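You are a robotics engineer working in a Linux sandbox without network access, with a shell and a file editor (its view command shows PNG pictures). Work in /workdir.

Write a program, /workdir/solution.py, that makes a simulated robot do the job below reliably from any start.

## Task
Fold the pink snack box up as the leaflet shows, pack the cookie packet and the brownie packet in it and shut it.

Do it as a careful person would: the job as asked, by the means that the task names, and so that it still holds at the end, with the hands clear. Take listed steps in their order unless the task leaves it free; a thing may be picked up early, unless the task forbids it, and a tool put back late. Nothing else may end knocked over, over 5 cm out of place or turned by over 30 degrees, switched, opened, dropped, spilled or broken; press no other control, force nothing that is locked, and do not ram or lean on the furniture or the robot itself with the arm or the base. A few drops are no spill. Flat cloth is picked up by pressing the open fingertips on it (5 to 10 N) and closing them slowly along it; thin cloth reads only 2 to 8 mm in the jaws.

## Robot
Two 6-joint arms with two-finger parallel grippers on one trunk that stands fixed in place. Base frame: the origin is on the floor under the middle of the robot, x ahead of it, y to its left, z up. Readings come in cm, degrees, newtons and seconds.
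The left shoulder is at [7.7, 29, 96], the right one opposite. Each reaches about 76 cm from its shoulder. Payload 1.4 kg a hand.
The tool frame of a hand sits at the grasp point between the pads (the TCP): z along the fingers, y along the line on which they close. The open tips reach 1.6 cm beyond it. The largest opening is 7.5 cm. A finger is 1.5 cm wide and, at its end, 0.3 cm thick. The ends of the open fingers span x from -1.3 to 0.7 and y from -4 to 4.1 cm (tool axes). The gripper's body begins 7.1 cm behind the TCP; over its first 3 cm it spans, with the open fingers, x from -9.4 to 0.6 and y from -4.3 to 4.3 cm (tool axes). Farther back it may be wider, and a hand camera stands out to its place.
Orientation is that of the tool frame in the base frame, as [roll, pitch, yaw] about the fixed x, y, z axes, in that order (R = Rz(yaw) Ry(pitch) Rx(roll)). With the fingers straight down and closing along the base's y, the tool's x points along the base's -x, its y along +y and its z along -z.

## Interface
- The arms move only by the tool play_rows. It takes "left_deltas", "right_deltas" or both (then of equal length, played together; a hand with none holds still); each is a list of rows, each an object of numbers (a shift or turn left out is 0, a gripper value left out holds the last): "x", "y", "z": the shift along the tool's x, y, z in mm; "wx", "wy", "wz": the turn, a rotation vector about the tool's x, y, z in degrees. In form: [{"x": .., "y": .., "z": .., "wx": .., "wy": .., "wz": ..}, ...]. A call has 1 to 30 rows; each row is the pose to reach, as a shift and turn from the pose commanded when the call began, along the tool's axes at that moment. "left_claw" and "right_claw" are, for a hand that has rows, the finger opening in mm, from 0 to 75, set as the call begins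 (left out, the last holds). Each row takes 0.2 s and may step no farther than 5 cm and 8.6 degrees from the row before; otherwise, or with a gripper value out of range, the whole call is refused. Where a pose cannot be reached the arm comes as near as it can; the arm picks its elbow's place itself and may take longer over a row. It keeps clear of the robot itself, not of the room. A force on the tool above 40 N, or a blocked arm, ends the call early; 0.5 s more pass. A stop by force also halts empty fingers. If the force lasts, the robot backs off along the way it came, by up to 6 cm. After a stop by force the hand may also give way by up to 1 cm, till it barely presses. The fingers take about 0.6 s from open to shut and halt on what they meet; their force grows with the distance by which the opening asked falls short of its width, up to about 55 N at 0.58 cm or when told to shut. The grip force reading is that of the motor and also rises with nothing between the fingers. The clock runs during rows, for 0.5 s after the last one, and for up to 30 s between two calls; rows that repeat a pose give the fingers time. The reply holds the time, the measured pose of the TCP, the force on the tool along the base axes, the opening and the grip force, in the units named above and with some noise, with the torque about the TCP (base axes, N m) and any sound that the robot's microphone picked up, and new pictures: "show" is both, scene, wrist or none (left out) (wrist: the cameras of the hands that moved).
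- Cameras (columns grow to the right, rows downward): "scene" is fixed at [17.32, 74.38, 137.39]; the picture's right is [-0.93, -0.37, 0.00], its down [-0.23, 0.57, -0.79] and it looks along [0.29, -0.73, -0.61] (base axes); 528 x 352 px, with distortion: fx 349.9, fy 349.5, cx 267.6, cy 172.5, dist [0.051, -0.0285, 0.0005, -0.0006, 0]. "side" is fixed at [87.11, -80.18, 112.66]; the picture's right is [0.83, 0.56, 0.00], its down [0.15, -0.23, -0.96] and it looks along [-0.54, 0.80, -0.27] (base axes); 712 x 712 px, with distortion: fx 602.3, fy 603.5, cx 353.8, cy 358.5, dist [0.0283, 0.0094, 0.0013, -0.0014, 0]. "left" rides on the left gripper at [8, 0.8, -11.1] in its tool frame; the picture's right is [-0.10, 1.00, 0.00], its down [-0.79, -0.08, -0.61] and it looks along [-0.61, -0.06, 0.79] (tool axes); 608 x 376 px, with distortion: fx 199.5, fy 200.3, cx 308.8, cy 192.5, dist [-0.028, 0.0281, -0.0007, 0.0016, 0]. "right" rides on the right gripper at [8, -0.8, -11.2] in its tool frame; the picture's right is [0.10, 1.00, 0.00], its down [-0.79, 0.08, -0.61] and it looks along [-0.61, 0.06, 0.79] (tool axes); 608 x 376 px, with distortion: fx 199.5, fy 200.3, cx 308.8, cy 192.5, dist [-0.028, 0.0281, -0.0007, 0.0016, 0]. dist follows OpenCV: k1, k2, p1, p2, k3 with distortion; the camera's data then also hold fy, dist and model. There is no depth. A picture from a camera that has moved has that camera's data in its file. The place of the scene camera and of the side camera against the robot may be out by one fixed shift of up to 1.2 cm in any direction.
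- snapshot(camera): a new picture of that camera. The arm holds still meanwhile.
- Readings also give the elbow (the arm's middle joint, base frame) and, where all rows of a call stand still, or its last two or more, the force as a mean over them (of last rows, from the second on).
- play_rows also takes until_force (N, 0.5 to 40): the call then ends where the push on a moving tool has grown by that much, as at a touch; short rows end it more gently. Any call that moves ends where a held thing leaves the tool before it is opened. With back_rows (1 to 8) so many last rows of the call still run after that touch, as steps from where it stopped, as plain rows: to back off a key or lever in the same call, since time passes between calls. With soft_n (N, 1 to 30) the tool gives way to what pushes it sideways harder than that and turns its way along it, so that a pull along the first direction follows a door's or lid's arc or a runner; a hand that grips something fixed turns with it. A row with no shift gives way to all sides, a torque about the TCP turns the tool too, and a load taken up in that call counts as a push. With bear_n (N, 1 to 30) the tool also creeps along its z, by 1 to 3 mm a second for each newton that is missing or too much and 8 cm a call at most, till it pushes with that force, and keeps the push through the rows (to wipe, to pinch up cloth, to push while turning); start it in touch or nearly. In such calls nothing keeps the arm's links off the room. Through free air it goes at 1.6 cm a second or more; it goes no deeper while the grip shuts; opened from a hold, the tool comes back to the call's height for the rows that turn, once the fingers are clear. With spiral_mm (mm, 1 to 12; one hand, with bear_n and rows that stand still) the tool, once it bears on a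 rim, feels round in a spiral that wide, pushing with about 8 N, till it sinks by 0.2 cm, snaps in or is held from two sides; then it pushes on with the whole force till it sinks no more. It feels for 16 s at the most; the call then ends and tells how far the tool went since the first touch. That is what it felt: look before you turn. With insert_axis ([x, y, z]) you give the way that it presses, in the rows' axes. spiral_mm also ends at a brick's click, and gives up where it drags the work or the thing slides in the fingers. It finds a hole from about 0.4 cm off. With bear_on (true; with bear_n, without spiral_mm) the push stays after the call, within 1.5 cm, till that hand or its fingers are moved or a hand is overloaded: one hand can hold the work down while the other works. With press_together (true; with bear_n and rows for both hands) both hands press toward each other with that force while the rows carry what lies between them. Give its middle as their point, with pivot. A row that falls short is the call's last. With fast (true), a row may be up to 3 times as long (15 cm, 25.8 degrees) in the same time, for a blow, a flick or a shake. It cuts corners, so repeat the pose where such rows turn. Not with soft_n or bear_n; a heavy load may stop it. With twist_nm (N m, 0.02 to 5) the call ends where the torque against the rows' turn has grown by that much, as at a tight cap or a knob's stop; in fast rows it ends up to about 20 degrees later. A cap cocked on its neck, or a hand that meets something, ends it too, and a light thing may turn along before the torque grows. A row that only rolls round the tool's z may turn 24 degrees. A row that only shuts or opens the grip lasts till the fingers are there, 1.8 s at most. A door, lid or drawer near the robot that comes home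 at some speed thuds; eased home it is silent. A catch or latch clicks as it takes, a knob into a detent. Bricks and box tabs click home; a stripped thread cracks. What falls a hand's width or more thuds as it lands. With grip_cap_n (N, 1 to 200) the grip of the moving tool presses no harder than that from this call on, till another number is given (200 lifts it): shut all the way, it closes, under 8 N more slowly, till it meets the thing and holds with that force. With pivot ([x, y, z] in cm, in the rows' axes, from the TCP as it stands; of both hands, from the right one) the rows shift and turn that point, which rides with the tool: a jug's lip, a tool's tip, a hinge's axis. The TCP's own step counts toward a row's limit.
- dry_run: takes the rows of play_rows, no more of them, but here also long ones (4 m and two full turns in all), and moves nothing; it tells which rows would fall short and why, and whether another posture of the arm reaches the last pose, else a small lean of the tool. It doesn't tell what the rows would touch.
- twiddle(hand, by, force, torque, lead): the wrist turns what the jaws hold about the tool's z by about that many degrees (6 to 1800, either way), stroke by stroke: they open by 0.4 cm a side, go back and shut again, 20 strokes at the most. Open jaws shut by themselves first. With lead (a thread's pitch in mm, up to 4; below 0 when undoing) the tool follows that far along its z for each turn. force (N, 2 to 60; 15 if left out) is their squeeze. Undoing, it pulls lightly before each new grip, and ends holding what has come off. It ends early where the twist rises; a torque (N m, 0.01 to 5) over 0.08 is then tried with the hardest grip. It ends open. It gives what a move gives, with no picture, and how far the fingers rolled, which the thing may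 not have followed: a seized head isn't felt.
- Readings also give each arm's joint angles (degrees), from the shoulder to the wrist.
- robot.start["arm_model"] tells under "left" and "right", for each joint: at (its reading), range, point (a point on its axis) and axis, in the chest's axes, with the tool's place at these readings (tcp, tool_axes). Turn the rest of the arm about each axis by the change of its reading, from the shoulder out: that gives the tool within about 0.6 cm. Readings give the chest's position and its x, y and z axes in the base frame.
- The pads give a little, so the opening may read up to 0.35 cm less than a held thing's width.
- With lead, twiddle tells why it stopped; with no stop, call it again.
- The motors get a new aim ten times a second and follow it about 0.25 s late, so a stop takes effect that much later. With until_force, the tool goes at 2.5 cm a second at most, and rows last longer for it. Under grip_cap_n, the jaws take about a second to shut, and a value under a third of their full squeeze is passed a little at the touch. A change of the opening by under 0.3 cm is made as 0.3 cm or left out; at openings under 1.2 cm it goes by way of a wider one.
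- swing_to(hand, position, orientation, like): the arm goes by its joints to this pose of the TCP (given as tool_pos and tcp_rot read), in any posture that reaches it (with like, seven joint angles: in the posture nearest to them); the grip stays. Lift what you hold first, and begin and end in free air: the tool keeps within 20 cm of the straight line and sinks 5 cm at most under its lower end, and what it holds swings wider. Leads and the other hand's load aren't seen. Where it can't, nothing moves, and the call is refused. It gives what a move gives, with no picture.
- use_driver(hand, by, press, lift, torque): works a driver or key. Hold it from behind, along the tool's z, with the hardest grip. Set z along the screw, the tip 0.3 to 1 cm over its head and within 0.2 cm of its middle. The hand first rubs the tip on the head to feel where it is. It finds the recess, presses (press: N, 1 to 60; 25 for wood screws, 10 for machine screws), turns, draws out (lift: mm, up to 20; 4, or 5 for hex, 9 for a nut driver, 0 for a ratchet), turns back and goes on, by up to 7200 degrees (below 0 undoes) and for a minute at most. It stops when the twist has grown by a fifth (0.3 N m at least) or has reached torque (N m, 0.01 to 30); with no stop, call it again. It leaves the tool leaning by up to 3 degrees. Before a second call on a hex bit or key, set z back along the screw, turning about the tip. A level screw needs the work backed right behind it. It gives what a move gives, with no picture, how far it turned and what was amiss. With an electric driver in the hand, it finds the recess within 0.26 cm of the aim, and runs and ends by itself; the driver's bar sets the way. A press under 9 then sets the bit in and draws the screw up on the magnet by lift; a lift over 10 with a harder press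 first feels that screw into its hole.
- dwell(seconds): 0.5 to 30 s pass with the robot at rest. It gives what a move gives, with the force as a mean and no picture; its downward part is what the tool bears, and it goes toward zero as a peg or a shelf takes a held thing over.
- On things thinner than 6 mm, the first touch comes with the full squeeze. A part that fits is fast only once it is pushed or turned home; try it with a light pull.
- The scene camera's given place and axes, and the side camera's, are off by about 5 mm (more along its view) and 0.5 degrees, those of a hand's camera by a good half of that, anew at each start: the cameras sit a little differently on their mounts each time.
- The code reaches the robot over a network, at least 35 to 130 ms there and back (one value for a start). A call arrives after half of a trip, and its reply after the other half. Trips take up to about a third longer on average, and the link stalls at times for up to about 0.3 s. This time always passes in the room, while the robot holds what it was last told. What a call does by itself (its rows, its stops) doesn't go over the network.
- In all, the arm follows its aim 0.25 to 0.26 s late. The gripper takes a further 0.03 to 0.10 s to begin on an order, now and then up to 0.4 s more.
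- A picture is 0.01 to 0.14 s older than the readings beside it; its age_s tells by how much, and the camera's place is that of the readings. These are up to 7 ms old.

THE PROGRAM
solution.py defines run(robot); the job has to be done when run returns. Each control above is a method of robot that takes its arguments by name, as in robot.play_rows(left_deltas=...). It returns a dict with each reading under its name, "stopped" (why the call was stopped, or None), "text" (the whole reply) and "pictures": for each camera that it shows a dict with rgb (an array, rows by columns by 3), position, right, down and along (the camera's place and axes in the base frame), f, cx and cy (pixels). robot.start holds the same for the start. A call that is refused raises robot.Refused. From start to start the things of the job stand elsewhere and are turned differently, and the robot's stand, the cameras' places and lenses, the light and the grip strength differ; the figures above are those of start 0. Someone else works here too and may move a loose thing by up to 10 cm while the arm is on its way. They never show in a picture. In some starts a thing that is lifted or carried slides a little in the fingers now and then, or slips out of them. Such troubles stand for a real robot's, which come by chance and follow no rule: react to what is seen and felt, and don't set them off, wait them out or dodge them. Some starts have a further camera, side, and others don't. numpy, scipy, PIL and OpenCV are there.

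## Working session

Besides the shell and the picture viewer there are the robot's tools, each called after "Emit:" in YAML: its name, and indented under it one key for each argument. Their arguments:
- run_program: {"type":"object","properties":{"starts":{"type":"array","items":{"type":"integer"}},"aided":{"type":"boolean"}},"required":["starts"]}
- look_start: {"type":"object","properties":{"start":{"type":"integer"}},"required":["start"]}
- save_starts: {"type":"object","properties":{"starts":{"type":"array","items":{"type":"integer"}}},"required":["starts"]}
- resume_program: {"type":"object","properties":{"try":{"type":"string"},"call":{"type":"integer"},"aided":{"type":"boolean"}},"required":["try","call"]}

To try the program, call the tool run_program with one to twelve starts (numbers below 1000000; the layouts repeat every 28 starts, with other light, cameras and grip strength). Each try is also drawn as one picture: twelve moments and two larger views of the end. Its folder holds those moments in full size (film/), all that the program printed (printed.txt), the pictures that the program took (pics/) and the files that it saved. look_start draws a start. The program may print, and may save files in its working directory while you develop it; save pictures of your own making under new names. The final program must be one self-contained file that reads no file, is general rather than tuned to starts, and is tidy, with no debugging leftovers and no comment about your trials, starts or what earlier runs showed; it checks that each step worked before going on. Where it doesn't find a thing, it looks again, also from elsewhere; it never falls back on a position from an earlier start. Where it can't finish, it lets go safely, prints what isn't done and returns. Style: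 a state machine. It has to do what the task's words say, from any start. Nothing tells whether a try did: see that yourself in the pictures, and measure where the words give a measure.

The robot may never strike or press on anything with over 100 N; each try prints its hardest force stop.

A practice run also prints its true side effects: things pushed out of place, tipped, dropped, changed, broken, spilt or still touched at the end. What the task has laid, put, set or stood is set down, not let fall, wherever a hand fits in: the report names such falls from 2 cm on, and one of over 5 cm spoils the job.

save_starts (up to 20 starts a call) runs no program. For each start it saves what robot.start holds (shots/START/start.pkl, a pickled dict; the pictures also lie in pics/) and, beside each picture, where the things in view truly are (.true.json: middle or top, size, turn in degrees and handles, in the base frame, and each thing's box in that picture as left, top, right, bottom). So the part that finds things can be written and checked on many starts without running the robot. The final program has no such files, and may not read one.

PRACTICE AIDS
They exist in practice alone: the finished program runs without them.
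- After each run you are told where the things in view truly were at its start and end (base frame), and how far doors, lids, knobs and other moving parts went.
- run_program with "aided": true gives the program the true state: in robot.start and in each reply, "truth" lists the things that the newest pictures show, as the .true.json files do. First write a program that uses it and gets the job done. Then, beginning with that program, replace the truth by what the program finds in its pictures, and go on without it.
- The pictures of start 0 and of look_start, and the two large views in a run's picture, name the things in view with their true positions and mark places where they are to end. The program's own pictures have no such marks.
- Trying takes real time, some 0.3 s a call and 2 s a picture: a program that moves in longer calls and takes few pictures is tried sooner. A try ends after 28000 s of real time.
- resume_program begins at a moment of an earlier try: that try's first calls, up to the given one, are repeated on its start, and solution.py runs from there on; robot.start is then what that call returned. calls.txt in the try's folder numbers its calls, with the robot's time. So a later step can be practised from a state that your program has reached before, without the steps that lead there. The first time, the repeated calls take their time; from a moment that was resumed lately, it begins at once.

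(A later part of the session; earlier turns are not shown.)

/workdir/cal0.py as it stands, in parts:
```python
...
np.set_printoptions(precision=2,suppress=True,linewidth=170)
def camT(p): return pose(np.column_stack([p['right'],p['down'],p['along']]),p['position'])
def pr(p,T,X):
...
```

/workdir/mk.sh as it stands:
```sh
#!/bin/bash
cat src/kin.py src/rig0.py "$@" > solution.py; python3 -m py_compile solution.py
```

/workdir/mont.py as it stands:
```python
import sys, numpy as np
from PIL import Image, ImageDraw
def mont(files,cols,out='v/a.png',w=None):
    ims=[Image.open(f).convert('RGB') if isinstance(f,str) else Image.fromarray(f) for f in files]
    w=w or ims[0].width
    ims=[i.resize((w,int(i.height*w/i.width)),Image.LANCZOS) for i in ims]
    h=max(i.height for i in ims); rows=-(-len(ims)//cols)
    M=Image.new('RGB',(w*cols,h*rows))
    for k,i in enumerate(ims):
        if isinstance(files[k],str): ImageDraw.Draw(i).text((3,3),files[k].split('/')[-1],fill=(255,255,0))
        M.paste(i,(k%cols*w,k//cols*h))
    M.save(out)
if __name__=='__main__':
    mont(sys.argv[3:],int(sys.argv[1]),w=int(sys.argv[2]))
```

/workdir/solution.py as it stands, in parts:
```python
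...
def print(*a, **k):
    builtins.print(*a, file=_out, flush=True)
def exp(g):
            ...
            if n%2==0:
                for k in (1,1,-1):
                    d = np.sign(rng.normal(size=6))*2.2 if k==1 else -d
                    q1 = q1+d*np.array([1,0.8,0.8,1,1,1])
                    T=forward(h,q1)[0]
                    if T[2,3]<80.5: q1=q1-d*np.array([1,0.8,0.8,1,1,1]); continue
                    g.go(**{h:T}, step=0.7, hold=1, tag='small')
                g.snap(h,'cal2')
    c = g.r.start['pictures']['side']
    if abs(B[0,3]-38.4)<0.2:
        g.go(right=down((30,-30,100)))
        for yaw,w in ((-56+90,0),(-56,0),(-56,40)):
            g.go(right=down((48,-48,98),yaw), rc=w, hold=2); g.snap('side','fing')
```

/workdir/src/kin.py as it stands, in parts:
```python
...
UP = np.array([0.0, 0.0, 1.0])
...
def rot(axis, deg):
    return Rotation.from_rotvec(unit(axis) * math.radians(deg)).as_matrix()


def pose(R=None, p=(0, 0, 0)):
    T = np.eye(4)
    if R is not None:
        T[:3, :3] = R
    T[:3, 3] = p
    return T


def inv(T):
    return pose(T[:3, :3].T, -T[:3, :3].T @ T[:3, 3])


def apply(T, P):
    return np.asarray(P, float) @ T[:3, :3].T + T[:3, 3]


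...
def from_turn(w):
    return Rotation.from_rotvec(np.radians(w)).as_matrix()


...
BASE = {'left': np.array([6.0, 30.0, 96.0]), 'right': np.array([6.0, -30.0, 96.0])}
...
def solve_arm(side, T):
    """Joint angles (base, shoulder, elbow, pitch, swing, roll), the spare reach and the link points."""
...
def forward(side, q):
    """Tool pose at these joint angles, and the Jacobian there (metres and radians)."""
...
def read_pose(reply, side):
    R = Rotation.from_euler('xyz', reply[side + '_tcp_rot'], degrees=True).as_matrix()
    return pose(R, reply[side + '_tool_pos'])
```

```bash
cd /workdir
cat > src/model.py <<'E'


# ---------------------------------------------------------------- the box
# Box frame: x along the long walls, y toward the lid, z up from the table; cm.
CARD = 0.26
HALF_X, HALF_Y, WALL = 8.83, 6.15, 5.33


def _mirror(points):
    return [(-x, y) for x, y in points[::-1]]


def _panels():
    """name: (parent, point on the crease, axis of the fold, outline on the flat blank)."""
    arc = [(math.cos(a), -11.48 + math.sin(a)) for a in np.radians([180, 135, 90, 45, 0])]
    tuck = [(7.33, 23.45), (7.33, 26.2), (6.8, 27.4), (5.6, 27.95)]
    P = {'base': (None, (0, 0), (1, 0), [(-8.83, -6.15), (8.83, -6.15), (8.83, 6.15), (-8.83, 6.15)]),
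         'front': ('base', (0, -6.15), (-1, 0),
                   [(-8.5, -11.48)] + arc + [(8.5, -11.48), (8.5, -6.15), (-8.5, -6.15)]),
         'back': ('base', (0, 6.15), (1, 0), [(-8.5, 6.15), (8.5, 6.15), (8.5, 11.48), (-8.5, 11.48)]),
         'lid': ('back', (0, 11.48), (1, 0), [(-7.69, 11.48), (7.69, 11.48), (7.69, 23.45), (-7.69, 23.45)]),
         'tuck': ('lid', (0, 23.45), (1, 0), tuck + _mirror(tuck))}
    ear = [(8.5, 6.5), (13.8, 6.5), (14.2, 6.9), (14.2, 9.7), (11.7, 11.08), (8.5, 11.3)]
    inner = [(14.81, -5.95), (19.9, -5.68), (19.9, -4.4), (20.17, -4.2), (20.17, -2.3), (19.9, -2.1)]
    wing = [(7.69, 11.7), (8.5, 11.8), (9.2, 12.2), (10.2, 13.27), (11.25, 14.85), (12.12, 16.75),
            (12.12, 21.25), (7.69, 22.8)]
    for s, sign in (('R', 1), ('L', -1)):
        for name, parent, x, outline in (
                ('ear_f', 'front', 8.5, [(a, -b) for a, b in ear[::-1]]),
                ('ear_b', 'back', 8.5, ear),
                ('outer', 'base', 8.83, [(8.83, -6.28), (14.14, -6.28), (14.14, 6.28), (8.83, 6.28)]),
                ('top', 'outer' + s, 14.14, [(14.14, -5.98), (14.81, -5.98), (14.81, 5.98), (14.14, 5.98)]),
                ('inner', 'top' + s, 14.81, inner + [(a, -b) for a, b in inner[::-1]]),
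                ('wing', 'lid', 7.69, wing)):
            P[name + s] = (parent, (sign * x, 0), (0, -sign), outline if sign > 0 else _mirror(outline))
    return P


PANELS = _panels()
NAMES = list(PANELS)
HINGES = NAMES[1:]
PARENT = [-1] + [NAMES.index(PANELS[n][0]) for n in HINGES]
PIVOT = np.array([[*PANELS[n][1], CARD / 2] for n in NAMES])
AXIS = np.array([[*PANELS[n][2], 0.0] for n in NAMES])
OUTLINE = [np.array(PANELS[n][3], float) for n in NAMES]
CARRIES = np.eye(len(NAMES), dtype=bool)
for _k in range(1, len(NAMES)):
    CARRIES[:, _k] |= CARRIES[:, PARENT[_k]]


def panel_frames(B, angles):
    """For each panel, the map from the flat blank to where the panel is."""
    frames = [B]
    for k in range(1, len(NAMES)):
        R = rot(AXIS[k], angles[k - 1])
        frames.append(frames[PARENT[k]] @ pose(R, PIVOT[k] - R @ PIVOT[k]))
    return np.array(frames)


def fold_state(**angles):
    return np.array([float(angles.get(n, angles.get(n[:-1], 0.0))) for n in HINGES])


def inside(outline, P):
    a, b = outline, np.roll(outline, -1, 0)
    x, y = P[:, :1], P[:, 1:2]
    crosses = (a[:, 1] > y) != (b[:, 1] > y)
    at = a[:, 0] + (y - a[:, 1]) * (b[:, 0] - a[:, 0]) / (b[:, 1] - a[:, 1] + 1e-12)
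    return (crosses & (x < at)).sum(1) % 2 == 1


def _edge_points(spacing=0.45):
    """Points on the panels' rims: panel, place, outward normal, and the panel joined there (-1: cut edge)."""
    rows = []
    slots = [np.array([(x - 0.22, y - 1.2), (x - 0.22, y + 1.2), (x + 0.22, y + 1.2), (x + 0.22, y - 1.2)])
             for x in (-8.13, 8.13) for y in (-3.25, 3.25)]
    for k, outline in list(enumerate(OUTLINE)) + [(0, s) for s in slots]:
        for a, b in zip(outline, np.roll(outline, -1, 0)):
            length = np.linalg.norm(b - a)
            if length < 0.9:
                continue
            n = np.array([b[1] - a[1], a[0] - b[0]]) / length
            for s in np.linspace(0.3, length - 0.3, max(2, int(length / spacing))):
                p = a + (b - a) * s / length
                joined = [j for j in range(len(NAMES)) if (PARENT[j] == k or PARENT[k] == j)
                          and inside(OUTLINE[j], (p + 0.05 * n)[None])[0]]
                near = any(inside(OUTLINE[j], (p + 0.3 * n)[None])[0] for j in range(len(NAMES)) if j != k)
                if joined and PARENT[k] == joined[0]:
                    continue
                rows.append([k, *p, CARD / 2, *n, 0, joined[0] if joined else -1, near, not any(outline is o for o in OUTLINE)])
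    rows = np.array(rows, float)
    return rows[:, 0].astype(int), rows[:, 1:4], rows[:, 4:7], rows[:, 7].astype(int), rows[:, 9] > 0


RIM_PANEL, RIM_POINT, RIM_NORMAL, RIM_JOINED, RIM_SLOT = _edge_points()


def first_hit(frames, eye, targets):
    """Along the rays from the eye through the targets: the first panel met, and at what share of the way."""
    share = np.full(len(targets), np.inf)
    panel = np.full(len(targets), -1)
    for k, F in enumerate(frames):
        e = (eye - F[:3, 3]) @ F[:3, :3]
        d = (targets - eye) @ F[:3, :3]
        for z in (0.0, CARD):
            s = (z - e[2]) / np.where(np.abs(d[:, 2]) < 1e-9, 1e-9, d[:, 2])
            P = e[:2] + d[:, :2] * s[:, None]
            i = np.nonzero((s > 0) & (s < share) & (P > OUTLINE[k].min(0)).all(1) & (P < OUTLINE[k].max(0)).all(1))[0]
            i = i[inside(OUTLINE[k], P[i])]
            share[i], panel[i] = s[i], k
    return panel, share


# ---------------------------------------------------------------- the hand
def hand_balls(opening):
    """Balls (x, y, z, radius in the tool frame) that cover the fingers, the gripper and its camera."""
    balls = []
    for sign in (-1, 1):
        for z, xs, r in ((1.4, (0.4, -0.4), 0.22), (0.7, (0.45, -0.2, -0.8), 0.25), (0.0, (0.5, -0.4, -1.2), 0.28),
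                         (-0.8, (0.55, -0.5, -1.6), 0.38), (-1.8, (0.5, -0.8, -2.0), 0.6),
                         (-3.0, (0.3, -1.2, -2.6), 0.85), (-4.4, (0.1, -1.8, -3.7), 1.15),
                         (-5.8, (0.0, -2.5, -5.0, -7.5), 1.2)):
            balls += [(x, sign * (opening / 2 + r), z, r) for x in xs]
    balls += [(x, y, -7.9, 1.6) for x in (-0.6, -3.1, -5.7, -8.2) for y in (-3.3, -1.1, 1.1, 3.3)]
    balls += [(-4.4, 0, z, 3.4) for z in (-11, -14, -16.7)]
    balls += [(x, 0, -11.5, 0.8) for x in (0.5, 2.5, 4.5, 6.3)] + [(8.2, 0, -11.4, 1.7)]
    return np.array(balls)


def arm_balls(side, T, opening):
    """The hand's balls and those of the arm's links, in the base frame."""
    hand = hand_balls(opening)
    S, E, P, W = solve_arm(side, T)[2]
    links = [(*(W + (P - W) * s), 3.8) for s in (0.5, 1.0)]
    links += [(*(P + (E - P) * s), 3.8) for s in np.linspace(0.15, 1, 7)]
    links += [(*(E + (S - E) * s), 4.5) for s in np.linspace(0.15, 1, 6)]
    return np.vstack([np.c_[apply(T, hand[:, :3]), hand[:, 3]], links])
E
cat > src/see.py <<'E'


# ---------------------------------------------------------------- seeing
class View:
    """One picture with its lens, and the images that edges are sought in."""

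    def __init__(self, name, picture):
        self.name, self.rgb = name, np.ascontiguousarray(picture['rgb'][..., :3])
        self.f = np.array([picture['f'], picture.get('fy', picture['f'])])
        self.c = np.array([picture['cx'], picture['cy']])
        self.dist = np.array(picture.get('dist', np.zeros(5)), float)
        axes = np.column_stack([picture['right'], picture['down'], picture['along']])
        self.given = pose(Rotation.from_matrix(axes).as_matrix(), picture['position'])
        self.size = np.array(self.rgb.shape[1::-1])
        im = cv2.GaussianBlur(self.rgb.astype(np.float32), (0, 0), 0.7)
        self.red = im[..., 0] - im[..., 1]
        self.light = np.log(im[..., 0] + im[..., 1] + im[..., 2] + 15)
        self.pink = pink_mask(im).astype(np.float32)
        self.nudge = np.zeros(6)
        self.joints = None
        self.balls = np.zeros((0, 4))

    def project(self, T, X):
        P = (X - T[:3, 3]) @ T[:3, :3]
        z = np.maximum(P[..., 2], 0.2)
        x, y = P[..., 0] / z, P[..., 1] / z
        k1, k2, p1, p2, k3 = self.dist
        r = np.minimum(x * x + y * y, 4.0)
        s = 1 + r * (k1 + r * (k2 + r * k3))
        u = np.stack([x * s + 2 * p1 * x * y + p2 * (r + 2 * x * x), y * s + p1 * (r + 2 * y * y) + 2 * p2 * x * y], -1)
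        return np.where(P[..., 2:] > 0.2, u * self.f + self.c, -1e4)

    def slopes(self, T, X):
        """How the pixels move with the points: n x 2 x 3."""
        u = self.project(T, X)
        return np.stack([(self.project(T, X + 0.01 * e) - u) * 100 for e in np.eye(3)], -1)

    def rays(self, T, pixels):
        K = np.array([[self.f[0], 0, self.c[0]], [0, self.f[1], self.c[1]], [0, 0, 1]])
        x = cv2.undistortPoints(np.asarray(pixels, float).reshape(-1, 1, 2), K, self.dist).reshape(-1, 2)
        return np.c_[x, np.ones(len(x))] @ T[:3, :3].T

    def within(self, u, margin=3):
        return ((u > margin) & (u < self.size - 1 - margin)).all(-1)

    def hidden(self, T, X, margin=0.25):
        """Which points lie behind the robot."""
        d = X - T[:3, 3]
        length = np.linalg.norm(d, axis=1, keepdims=True)
        c = self.balls[:, :3] - T[:3, 3]
        along = (d / length) @ c.T
        across = (c * c).sum(1) - along ** 2
        reach = self.balls[:, 3] * 1.15 + margin
        return ((along > 3.0) & (along < length + 0.5 * reach) & (across < reach ** 2)).any(1)

    def top_view(self, T, image, xs, ys, z):
        X = np.stack(np.broadcast_arrays(xs[:, None], ys[None, :], z), -1)
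        u = self.project(T, X).astype(np.float32)
        return cv2.remap(image, u[..., 0], u[..., 1], cv2.INTER_LINEAR), self.within(u, 1), X


def sample(image, u):
    u = np.clip(u, -5, 5000).astype(np.float32)
    return cv2.remap(image, u[..., 0], u[..., 1], cv2.INTER_LINEAR, borderMode=cv2.BORDER_REPLICATE)


def pink_mask(im):
    r, g, b = im[..., 0] + 1, im[..., 1] + 1, im[..., 2] + 1
    return (r > 70) & (g < 0.88 * r) & (g > 0.42 * r) & (b > 0.85 * g) & (b < 1.03 * r)


def shifted(T, x):
    return T @ pose(from_turn(x[:3]), x[3:6])


class World:
    """What is known of the box and of the cameras' and joints' errors, as one Gaussian estimate."""
    OFFSET = {'left': slice(0, 6), 'right': slice(6, 12)}
    MOUNT = {'left': slice(12, 18), 'right': slice(18, 24), 'scene': slice(24, 30), 'side': slice(30, 36)}
    TABLE, PLACE, TIP, FOLD = 36, slice(37, 40), slice(40, 43), slice(43, 43 + len(HINGES))
    SIZE = 43 + len(HINGES)
    NUDGE = np.array([0.3, 0.3, 0.3, 0.15, 0.15, 0.15])

    def __init__(self, start):
        self.x = np.zeros(self.SIZE)
        self.x[self.TABLE] = 76.0
        spread = ([1.5, 1.5, 2, 3, 3, 3] * 2 + [0.4, 0.4, 0.4, 0.25, 0.25, 0.25] * 2 + [0.5, 0.5, 0.5, 0.8, 0.8, 1.0] * 2
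                  + [0.5, 50, 50, 90, 0.01, 0.01, 0.01] + [0.01] * len(HINGES))
        self.P = np.diag(np.square(spread))
        self.lens = {s: inv(read_pose(start, s)) @ View(s, start['pictures'][s]).given for s in BASE}

    def box(self, x=None):
        x = self.x if x is None else x
        (px, py, yaw), (a, b, lift) = x[self.PLACE], x[self.TIP]
        return pose(rot(UP, yaw) @ from_turn([a, b, 0]), [px, py, x[self.TABLE] + lift])

    def frames(self, x=None):
        x = self.x if x is None else x
        return panel_frames(self.box(x), x[self.FOLD])

    def index(self, name):
        return self.FOLD.start + HINGES.index(name)

    def angle(self, name):
        return float(self.x[self.index(name)])

    def doubt(self, name):
        return math.sqrt(self.P[self.index(name), self.index(name)])

    def forget(self, i, value, spread):
        self.x[i] = value
        self.P[i, :] = self.P[:, i] = 0
        self.P[i, i] = spread ** 2

    def expect(self, spread=10.0, **angles):
        for name, value in angles.items():
            self.forget(self.index(name), value, spread)

    def loosen(self, shift=0.5, turn=2.0):
        i = np.arange(self.SIZE)[self.PLACE]
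        self.P[i, i] += np.square([shift, shift, turn])

    def camera(self, view, x=None, nudge=None):
        x = self.x if x is None else x
        T = view.given
        if view.name in BASE:
            T = forward(view.name, view.joints + x[self.OFFSET[view.name]])[0] @ self.lens[view.name]
        return shifted(shifted(T, x[self.MOUNT[view.name]]), view.nudge if nudge is None else nudge)

    def rim(self, view, T, frames, angles):
        """The rim points that this view should show: place, panel, pixel, normal in the picture, kind."""
        F = frames[RIM_PANEL]
        X = np.einsum('nij,nj->ni', F[:, :3, :3], RIM_POINT) + F[:, :3, 3]
        N = np.einsum('nij,nj->ni', F[:, :3, :3], RIM_NORMAL)
        Z = F[:, :3, 2]
        along = np.cross(Z, N)
        sight = X - T[:3, 3]
        sight /= np.linalg.norm(sight, axis=1, keepdims=True)
        facing = (Z * sight).sum(1)
        out = np.cross(along, sight) * np.sign(facing)[:, None]
        spread = np.linalg.norm(out, axis=1, keepdims=True)
        out /= np.maximum(spread, 1e-6)
        crease = RIM_JOINED >= 0
        N2 = np.einsum('nij,nj->ni', frames[RIM_JOINED][:, :3, :3], RIM_NORMAL)
        bent = np.abs(angles[RIM_JOINED - 1])
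        behind = crease & ((N2 * out).sum(1) < 0)
        X = X + np.where(crease[:, None], np.where(behind[:, None], out, -Z * np.sign(facing)[:, None]),
                         Z * np.sign((Z * out).sum(1))[:, None]) * CARD / 2
        u = view.project(T, X)
        keep = view.within(u) & (spread[:, 0] > 0.3) & (np.abs(facing) > 0.08) & (~crease | behind) & (~crease | (bent > 25))
        i = np.nonzero(keep)[0]
        i = i[~view.hidden(T, X[i])]
        depth = np.linalg.norm(X[i] - T[:3, 3], axis=1)
        step = (out[i] * (depth / view.f[0] * 2.5)[:, None])
        _, share = first_hit(frames, T[:3, 3], X[i] - 0.2 * step)
        beyond, far = first_hit(frames, T[:3, 3], X[i] + step)
        free = share > 1 - 0.45 / np.maximum(np.abs(facing[i]), 0.3) / depth
        gap = (beyond < 0) | (RIM_SLOT[i] & (beyond == 0))
        free &= gap | ((far - 1) * depth > 0.7)
        i, gap = i[free], gap[free]
        t = view.project(T, X[i] + 0.05 * along[i]) - u[i]
        n = np.c_[t[:, 1], -t[:, 0]] / np.linalg.norm(t, axis=1, keepdims=True)
        n *= np.sign(((view.project(T, X[i] + 0.05 * out[i]) - u[i]) * n).sum(1))[:, None]
        return X[i], RIM_PANEL[i], u[i], n, gap, np.minimum(1.0, np.linalg.norm(t, axis=1) * 9 / 5)

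    @staticmethod
    def seek(view, u, n, gap, reach):
        """Along each normal, the offset of the likeliest edge within its reach, and whether there is one."""
        most = int(np.ceil(reach.max())) + 3
        s = np.arange(-most, most + 0.1, 0.5)
        Q = u[:, None] + n[:, None] * s[None, :, None]
        t = np.c_[-n[:, 1], n[:, 0]][:, None] * 1.3
        red, light = ((sample(im, Q) + sample(im, Q + t) + sample(im, Q - t)) / 3 for im in (view.red, view.light))
        pink = sample(view.pink, Q) * view.within(Q, 1)
        s = s[5:-5]
        level = np.maximum(red[:, :-10], 25)
        cut = (red[:, 3:-7] - red[:, 7:-3]) / level * (red[:, 10:] < 0.6 * level) * view.within(Q[:, 10:], 1)
        shade = np.abs(light[:, 3:-7] - light[:, 7:-3]) * pink[:, 10:]
        strength = np.where(gap[:, None], cut / 0.22, shade / 0.035) * pink[:, :-10]
        score = np.minimum(strength, 2.0 + 0.1 * strength) * np.exp(-0.7 * (s / reach[:, None]) ** 2)
        peak = np.zeros_like(strength, bool)
        peak[:, 1:-1] = (strength[:, 1:-1] >= strength[:, :-2]) & (strength[:, 1:-1] > strength[:, 2:])
        score *= peak & (np.abs(s) <= reach[:, None]) & (strength > 1)
        k = np.clip(score.argmax(1), 1, len(s) - 2)
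        i = np.arange(len(k))
        a, b, c = strength[i, k - 1], strength[i, k], strength[i, k + 1]
        return s[k] + 0.5 * np.clip(0.5 * (a - c) / np.minimum(a - 2 * b + c, -1e-6), -0.5, 0.5), score[i, k] > 0

    def jacobian(self, view, x, nudge, X, panel, frames):
        """How points on the panels move, as the camera sees it, with the estimate and the view's own nudge."""
        J = np.zeros((len(X), 3, self.SIZE + 6))
        T, B = self.camera(view, x, nudge), frames[0]
        own = list(range(self.SIZE)[self.MOUNT[view.name]]) + list(range(self.SIZE, self.SIZE + 6))
        if view.name in BASE:
            own += list(range(self.SIZE)[self.OFFSET[view.name]])
        for j in own:
            y = np.r_[x, nudge]
            y[j] += 0.01
            J[:, :, j] = (apply(T @ inv(self.camera(view, y[:-6], y[-6:])), X) - X) * 100
        for j in range(self.TABLE, self.FOLD.start):
            y = x.copy()
            y[j] += 0.01
            J[:, :, j] = (apply(self.box(y) @ inv(B), X) - X) * 100
        for k in range(1, len(NAMES)):
            moved = CARRIES[k, panel]
            axis, pivot = frames[k][:3, :3] @ AXIS[k], apply(frames[k], PIVOT[k])
            J[moved, :, self.FOLD.start + k - 1] = np.cross(axis, X[moved] - pivot) * math.pi / 180
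        return J

    def fit(self, views, rounds=9, guess=None):
        """Bring the estimate to the edges in these views. Gives it, its covariance and how well it agrees."""
        m = self.SIZE
        mean = np.r_[self.x, np.zeros(6 * len(views))]
        P = np.zeros((len(mean),) * 2)
        P[:m, :m] = self.P
        P[m:, m:] = np.diag(np.concatenate([(self.NUDGE * (1 if v.name in BASE else 0.05)) ** 2 for v in views]))
        prior, y, C = np.linalg.inv(P), mean.copy(), P
        if guess is not None:
            y[:m] = guess
        for turn in range(rounds):
            H, g = prior.copy(), prior @ (mean - y)
            frames = self.frames(y[:m])
            seen, agreed = np.zeros(len(NAMES)), np.zeros(len(NAMES))
            for k, view in enumerate(views):
                cols = np.r_[:m, m + 6 * k:m + 6 * k + 6]
                T = self.camera(view, y[:m], y[cols[-6:]])
                X, panel, u, n, gap, weight = self.rim(view, T, frames, y[self.FOLD])
                if len(X) < 3:
                    continue
                J = self.jacobian(view, y[:m], y[cols[-6:]], X, panel, frames)
                J = np.einsum('ni,nij,njk->nk', n, view.slopes(T, X), J)
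                spread = np.sqrt(np.maximum(((J @ P[np.ix_(cols, cols)]) * J).sum(1), 0))
                reach = np.clip(2.5 * np.minimum(spread, 14) * 0.62 ** turn, 2.5, 35)
                d, found = self.seek(view, u, n, gap, reach)
                noise = np.where(gap, 1.0, 1.6) * np.maximum(1.0, reach / 3)
                w = found * weight / noise ** 2 / (1 + (d / np.maximum(0.9, reach / 2.5)) ** 2)
                H[np.ix_(cols, cols)] += J.T @ (J * w[:, None])
                g[cols] += J.T @ (w * d)
                np.add.at(seen, panel, weight * np.where(gap, 1.0, 0.5))
                np.add.at(agreed, panel, weight * np.where(gap, 1.0, 0.5) * found * (np.abs(d) < 1.6))
            C = np.linalg.inv(H)
            y = y + C @ g
        return {'x': y[:m], 'P': (C[:m, :m] + C[:m, :m].T) / 2, 'nudges': y[m:].reshape(-1, 6), 'seen': seen,
                'agreed': agreed, 'share': agreed.sum() / max(seen.sum(), 1.0)}

    def accept(self, fit, views):
        self.x, self.P = fit['x'], fit['P']
        for view, nudge in zip(views, fit['nudges']):
            view.nudge = nudge

    def fit_tips(self, view, opening):
        """Correct a hand camera's mount by where its own fingertips show against the card."""
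        side, count = view.name, 0
        cols = np.arange(self.SIZE)[self.MOUNT[side]]
        for sign in ((-1, 1) if opening > 1 else (0,)):
            X = np.array([[0.72, sign * (opening / 2 + 0.14), 1.6]])
            at = lambda m: view.project(shifted(self.lens[side], m), X)[0]
            u = at(self.x[cols])
            corner = np.round(u).astype(int) - (14, 14)
            patch = view.rgb[corner[1]:corner[1] + 30, corner[0]:corner[0] + 29, 0].astype(np.float32)
            rim = np.r_[patch[:3].ravel(), patch[:12, :2].ravel(), patch[:12, -2:].ravel()]
            dark, bright = np.percentile(patch, 3), np.median(rim)
            if rim.min() < 0.75 * bright or bright < 2 * dark:
                continue
            mask = cv2.resize(patch, None, fx=4, fy=4, interpolation=cv2.INTER_CUBIC) < (dark + bright) / 2
            ys, xs = np.nonzero(mask)
            top = ys < ys.min() + 8
            if len(ys) < 300 or np.ptp(xs[top]) > 36:
                continue
            found = corner + (np.array([xs[top].mean(), ys.min()]) + 0.5) / 4 - 0.5
            J = np.zeros((2, self.SIZE))
            J[:, cols] = np.array([(at(self.x[cols] + 0.01 * e) - u) * 100 for e in np.eye(6)]).T
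            K = self.P @ J.T @ np.linalg.inv(J @ self.P @ J.T + np.eye(2) * 0.5 ** 2)
            self.x = self.x + K @ (found - u)
            self.P = self.P - K @ J @ self.P
            count += 1
        return count
E
cat > src/devv.py <<'E'
def overlay(W, view, scale=2, x=None):
    T = W.camera(view, x); fr = W.frames(x); im = cv2.resize(view.rgb, None, fx=scale, fy=scale, interpolation=cv2.INTER_CUBIC)
    X, panel, u, n, gap, w = W.rim(view, T, fr, (W.x if x is None else x)[W.FOLD])
    if len(X):
        d, found = W.seek(view, u, n, gap, np.full(len(u), 3.0))
        for a, g_, f, dd in zip(u, gap, found, d):
            cv2.circle(im, tuple(int(v) for v in (a+0.5)*scale), 2 if scale > 1 else 1, ((0,255,0) if g_ else (0,255,255)) if f and abs(dd) < 1.6 else ((255,0,0) if g_ else (255,160,0)), -1)
    return im
E
cat > t1.py <<'E'
import pickle,glob
exec(''.join(open('src/'+f).read() for f in ('kin.py','model.py','see.py','devv.py')))
np.set_printoptions(precision=2,suppress=True,linewidth=170)
from mont import mont
for s in (0,21,25):
    st=pickle.load(open(f'shots/{s}/start.pkl','rb')); L=pickle.load(open(f'runs/006_start{s}/log.pkl','rb'))
    W=World(st); b=[t for t in L[0]['truth'] if t['name']=='pink snack box'][0]
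    for i,v in zip(range(37,40),(*b['centre'][:2],b['yaw'])): W.forget(i,v,0.3)
    ims=[]
    for i,r in enumerate(L):
        if r['tag']!='cal': continue
        (h,p),=r['pictures'].items(); v=View(h,p); v.joints=solve_arm(h,v.given@inv(W.lens[h]))[0]
        w=L[i-1][h+'_gripper_width']; t0=time.time(); c=W.fit_tips(v,w)
        v.balls=arm_balls(h,forward(h,v.joints+W.x[W.OFFSET[h]])[0],w)
        T0=W.camera(v); f=W.fit([v]); W.accept(f,[v]); T1=W.camera(v)
        tipc=apply(inv(W.lens[h]),(0,0,1.6))
        if s==21: print(h[0],c,'share %.2f n %d'%(f['share'],f['seen'].sum()),'tip innov',apply(T1,tipc)-apply(T0,tipc),'t %.2f'%(time.time()-t0))
        ims.append(overlay(W,v,1))
    print(s,W.x[:12],W.x[12:24],W.x[36:40],b['centre'])
    if s==21: mont(ims[:3]+ims[14:17],3)
E
python3 t1.py
```

```text
0 [ 1.23  0.29  0.49 -2.41 -2.54  4.23  1.08 -0.09  0.5  -3.58 -0.91 -3.65] [ 0.02  0.9  -1.27  0.01  0.3   0.09  0.18  0.13 -0.11 -0.08 -0.35 -0.1 ] [ 75.63  39.23  19.33 -74.17] [38.4, 19.1, 76.1]
l 0 share 0.99 n 129 tip innov [0.42 0.01 0.38] t 0.43
l 2 share 0.96 n 122 tip innov [ 0.02 -0.27 -0.  ] t 0.44
l 2 share 0.95 n 129 tip innov [ 0.2  -0.25  0.07] t 0.41
l 1 share 0.98 n 112 tip innov [ 0.02 -0.07 -0.1 ] t 0.38
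l 1 share 0.89 n 137 tip innov [ 0.3  -0.08  0.14] t 0.38
l 0 share 1.00 n 110 tip innov [ 0.02  0.2  -0.14] t 0.40
l 1 share 0.84 n 109 tip innov [-0.19  0.04 -0.04] t 0.34
l 2 share 0.90 n 152 tip innov [-0.13 -0.2   0.07] t 0.39
l 1 share 1.00 n 121 tip innov [0.2  0.16 0.08] t 0.39
l 1 share 0.92 n 124 tip innov [ 0.04  0.09 -0.05] t 0.33
l 2 share 0.97 n 144 tip innov [-0.13 -0.05  0.03] t 0.44
l 0 share 0.88 n 104 tip innov [ 0.11 -0.05  0.04] t 0.26
l 0 share 0.94 n 105 tip innov [-0.03 -0.25  0.02] t 0.24
l 2 share 0.92 n 137 tip innov [0.17 0.1  0.08] t 0.42
r 1 share 0.95 n 108 tip innov [ 0.96 -0.67 -0.07] t 0.41
r 2 share 0.97 n 166 tip innov [-0.19  0.51  0.17] t 0.42
r 1 share 0.94 n 145 tip innov [-0.27 -0.34 -0.21] t 0.44
r 1 share 0.95 n 169 tip innov [0.07 0.29 0.03] t 0.45
r 2 share 0.98 n 99 tip innov [ 0.08 -0.05  0.14] t 0.41
r 1 share 0.93 n 140 tip innov [ 0.2  -0.23 -0.07] t 0.48
r 1 share 1.00 n 150 tip innov [-0.08  0.23  0.14] t 0.45
r 2 share 0.93 n 152 tip innov [-0.15 -0.21 -0.12] t 0.62
r 1 share 1.00 n 122 tip innov [0.08 0.03 0.13] t 0.36
r 1 share 0.91 n 146 tip innov [-0.01 -0.01 -0.18] t 0.40
r 0 share 0.91 n 111 tip innov [-0.13  0.08 -0.01] t 0.36
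r 2 share 0.99 n 163 tip innov [ 0.2   0.02 -0.08] t 0.43
r 1 share 0.97 n 110 tip innov [ 0.13 -0.03 -0.19] t 0.32
r 1 share 0.91 n 143 tip innov [-0.03  0.01 -0.02] t 0.38
21 [-1.88 -0.55  0.65 -2.72  2.65 -0.6  -0.24  0.21  0.16 -0.1  -2.13  0.24] [ 0.19  0.07  0.1   0.11  0.3   0.35 -0.21 -0.33  0.55  0.19  0.13 -0.29] [ 75.87  38.04   7.54 -97.66] [37.5, 7.9, 76.1]
25 [-2.02 -1.8   2.81 -3.64  3.38  0.35  0.02  1.22 -0.22 -0.64 -1.37 -3.92] [-0.3  -0.85  0.2   0.03  0.    0.34  0.32  0.35 -0.19  0.34  0.07 -0.13] [  75.51   45.7     6.82 -106.39] [45.2, 7.1, 76.1]
```

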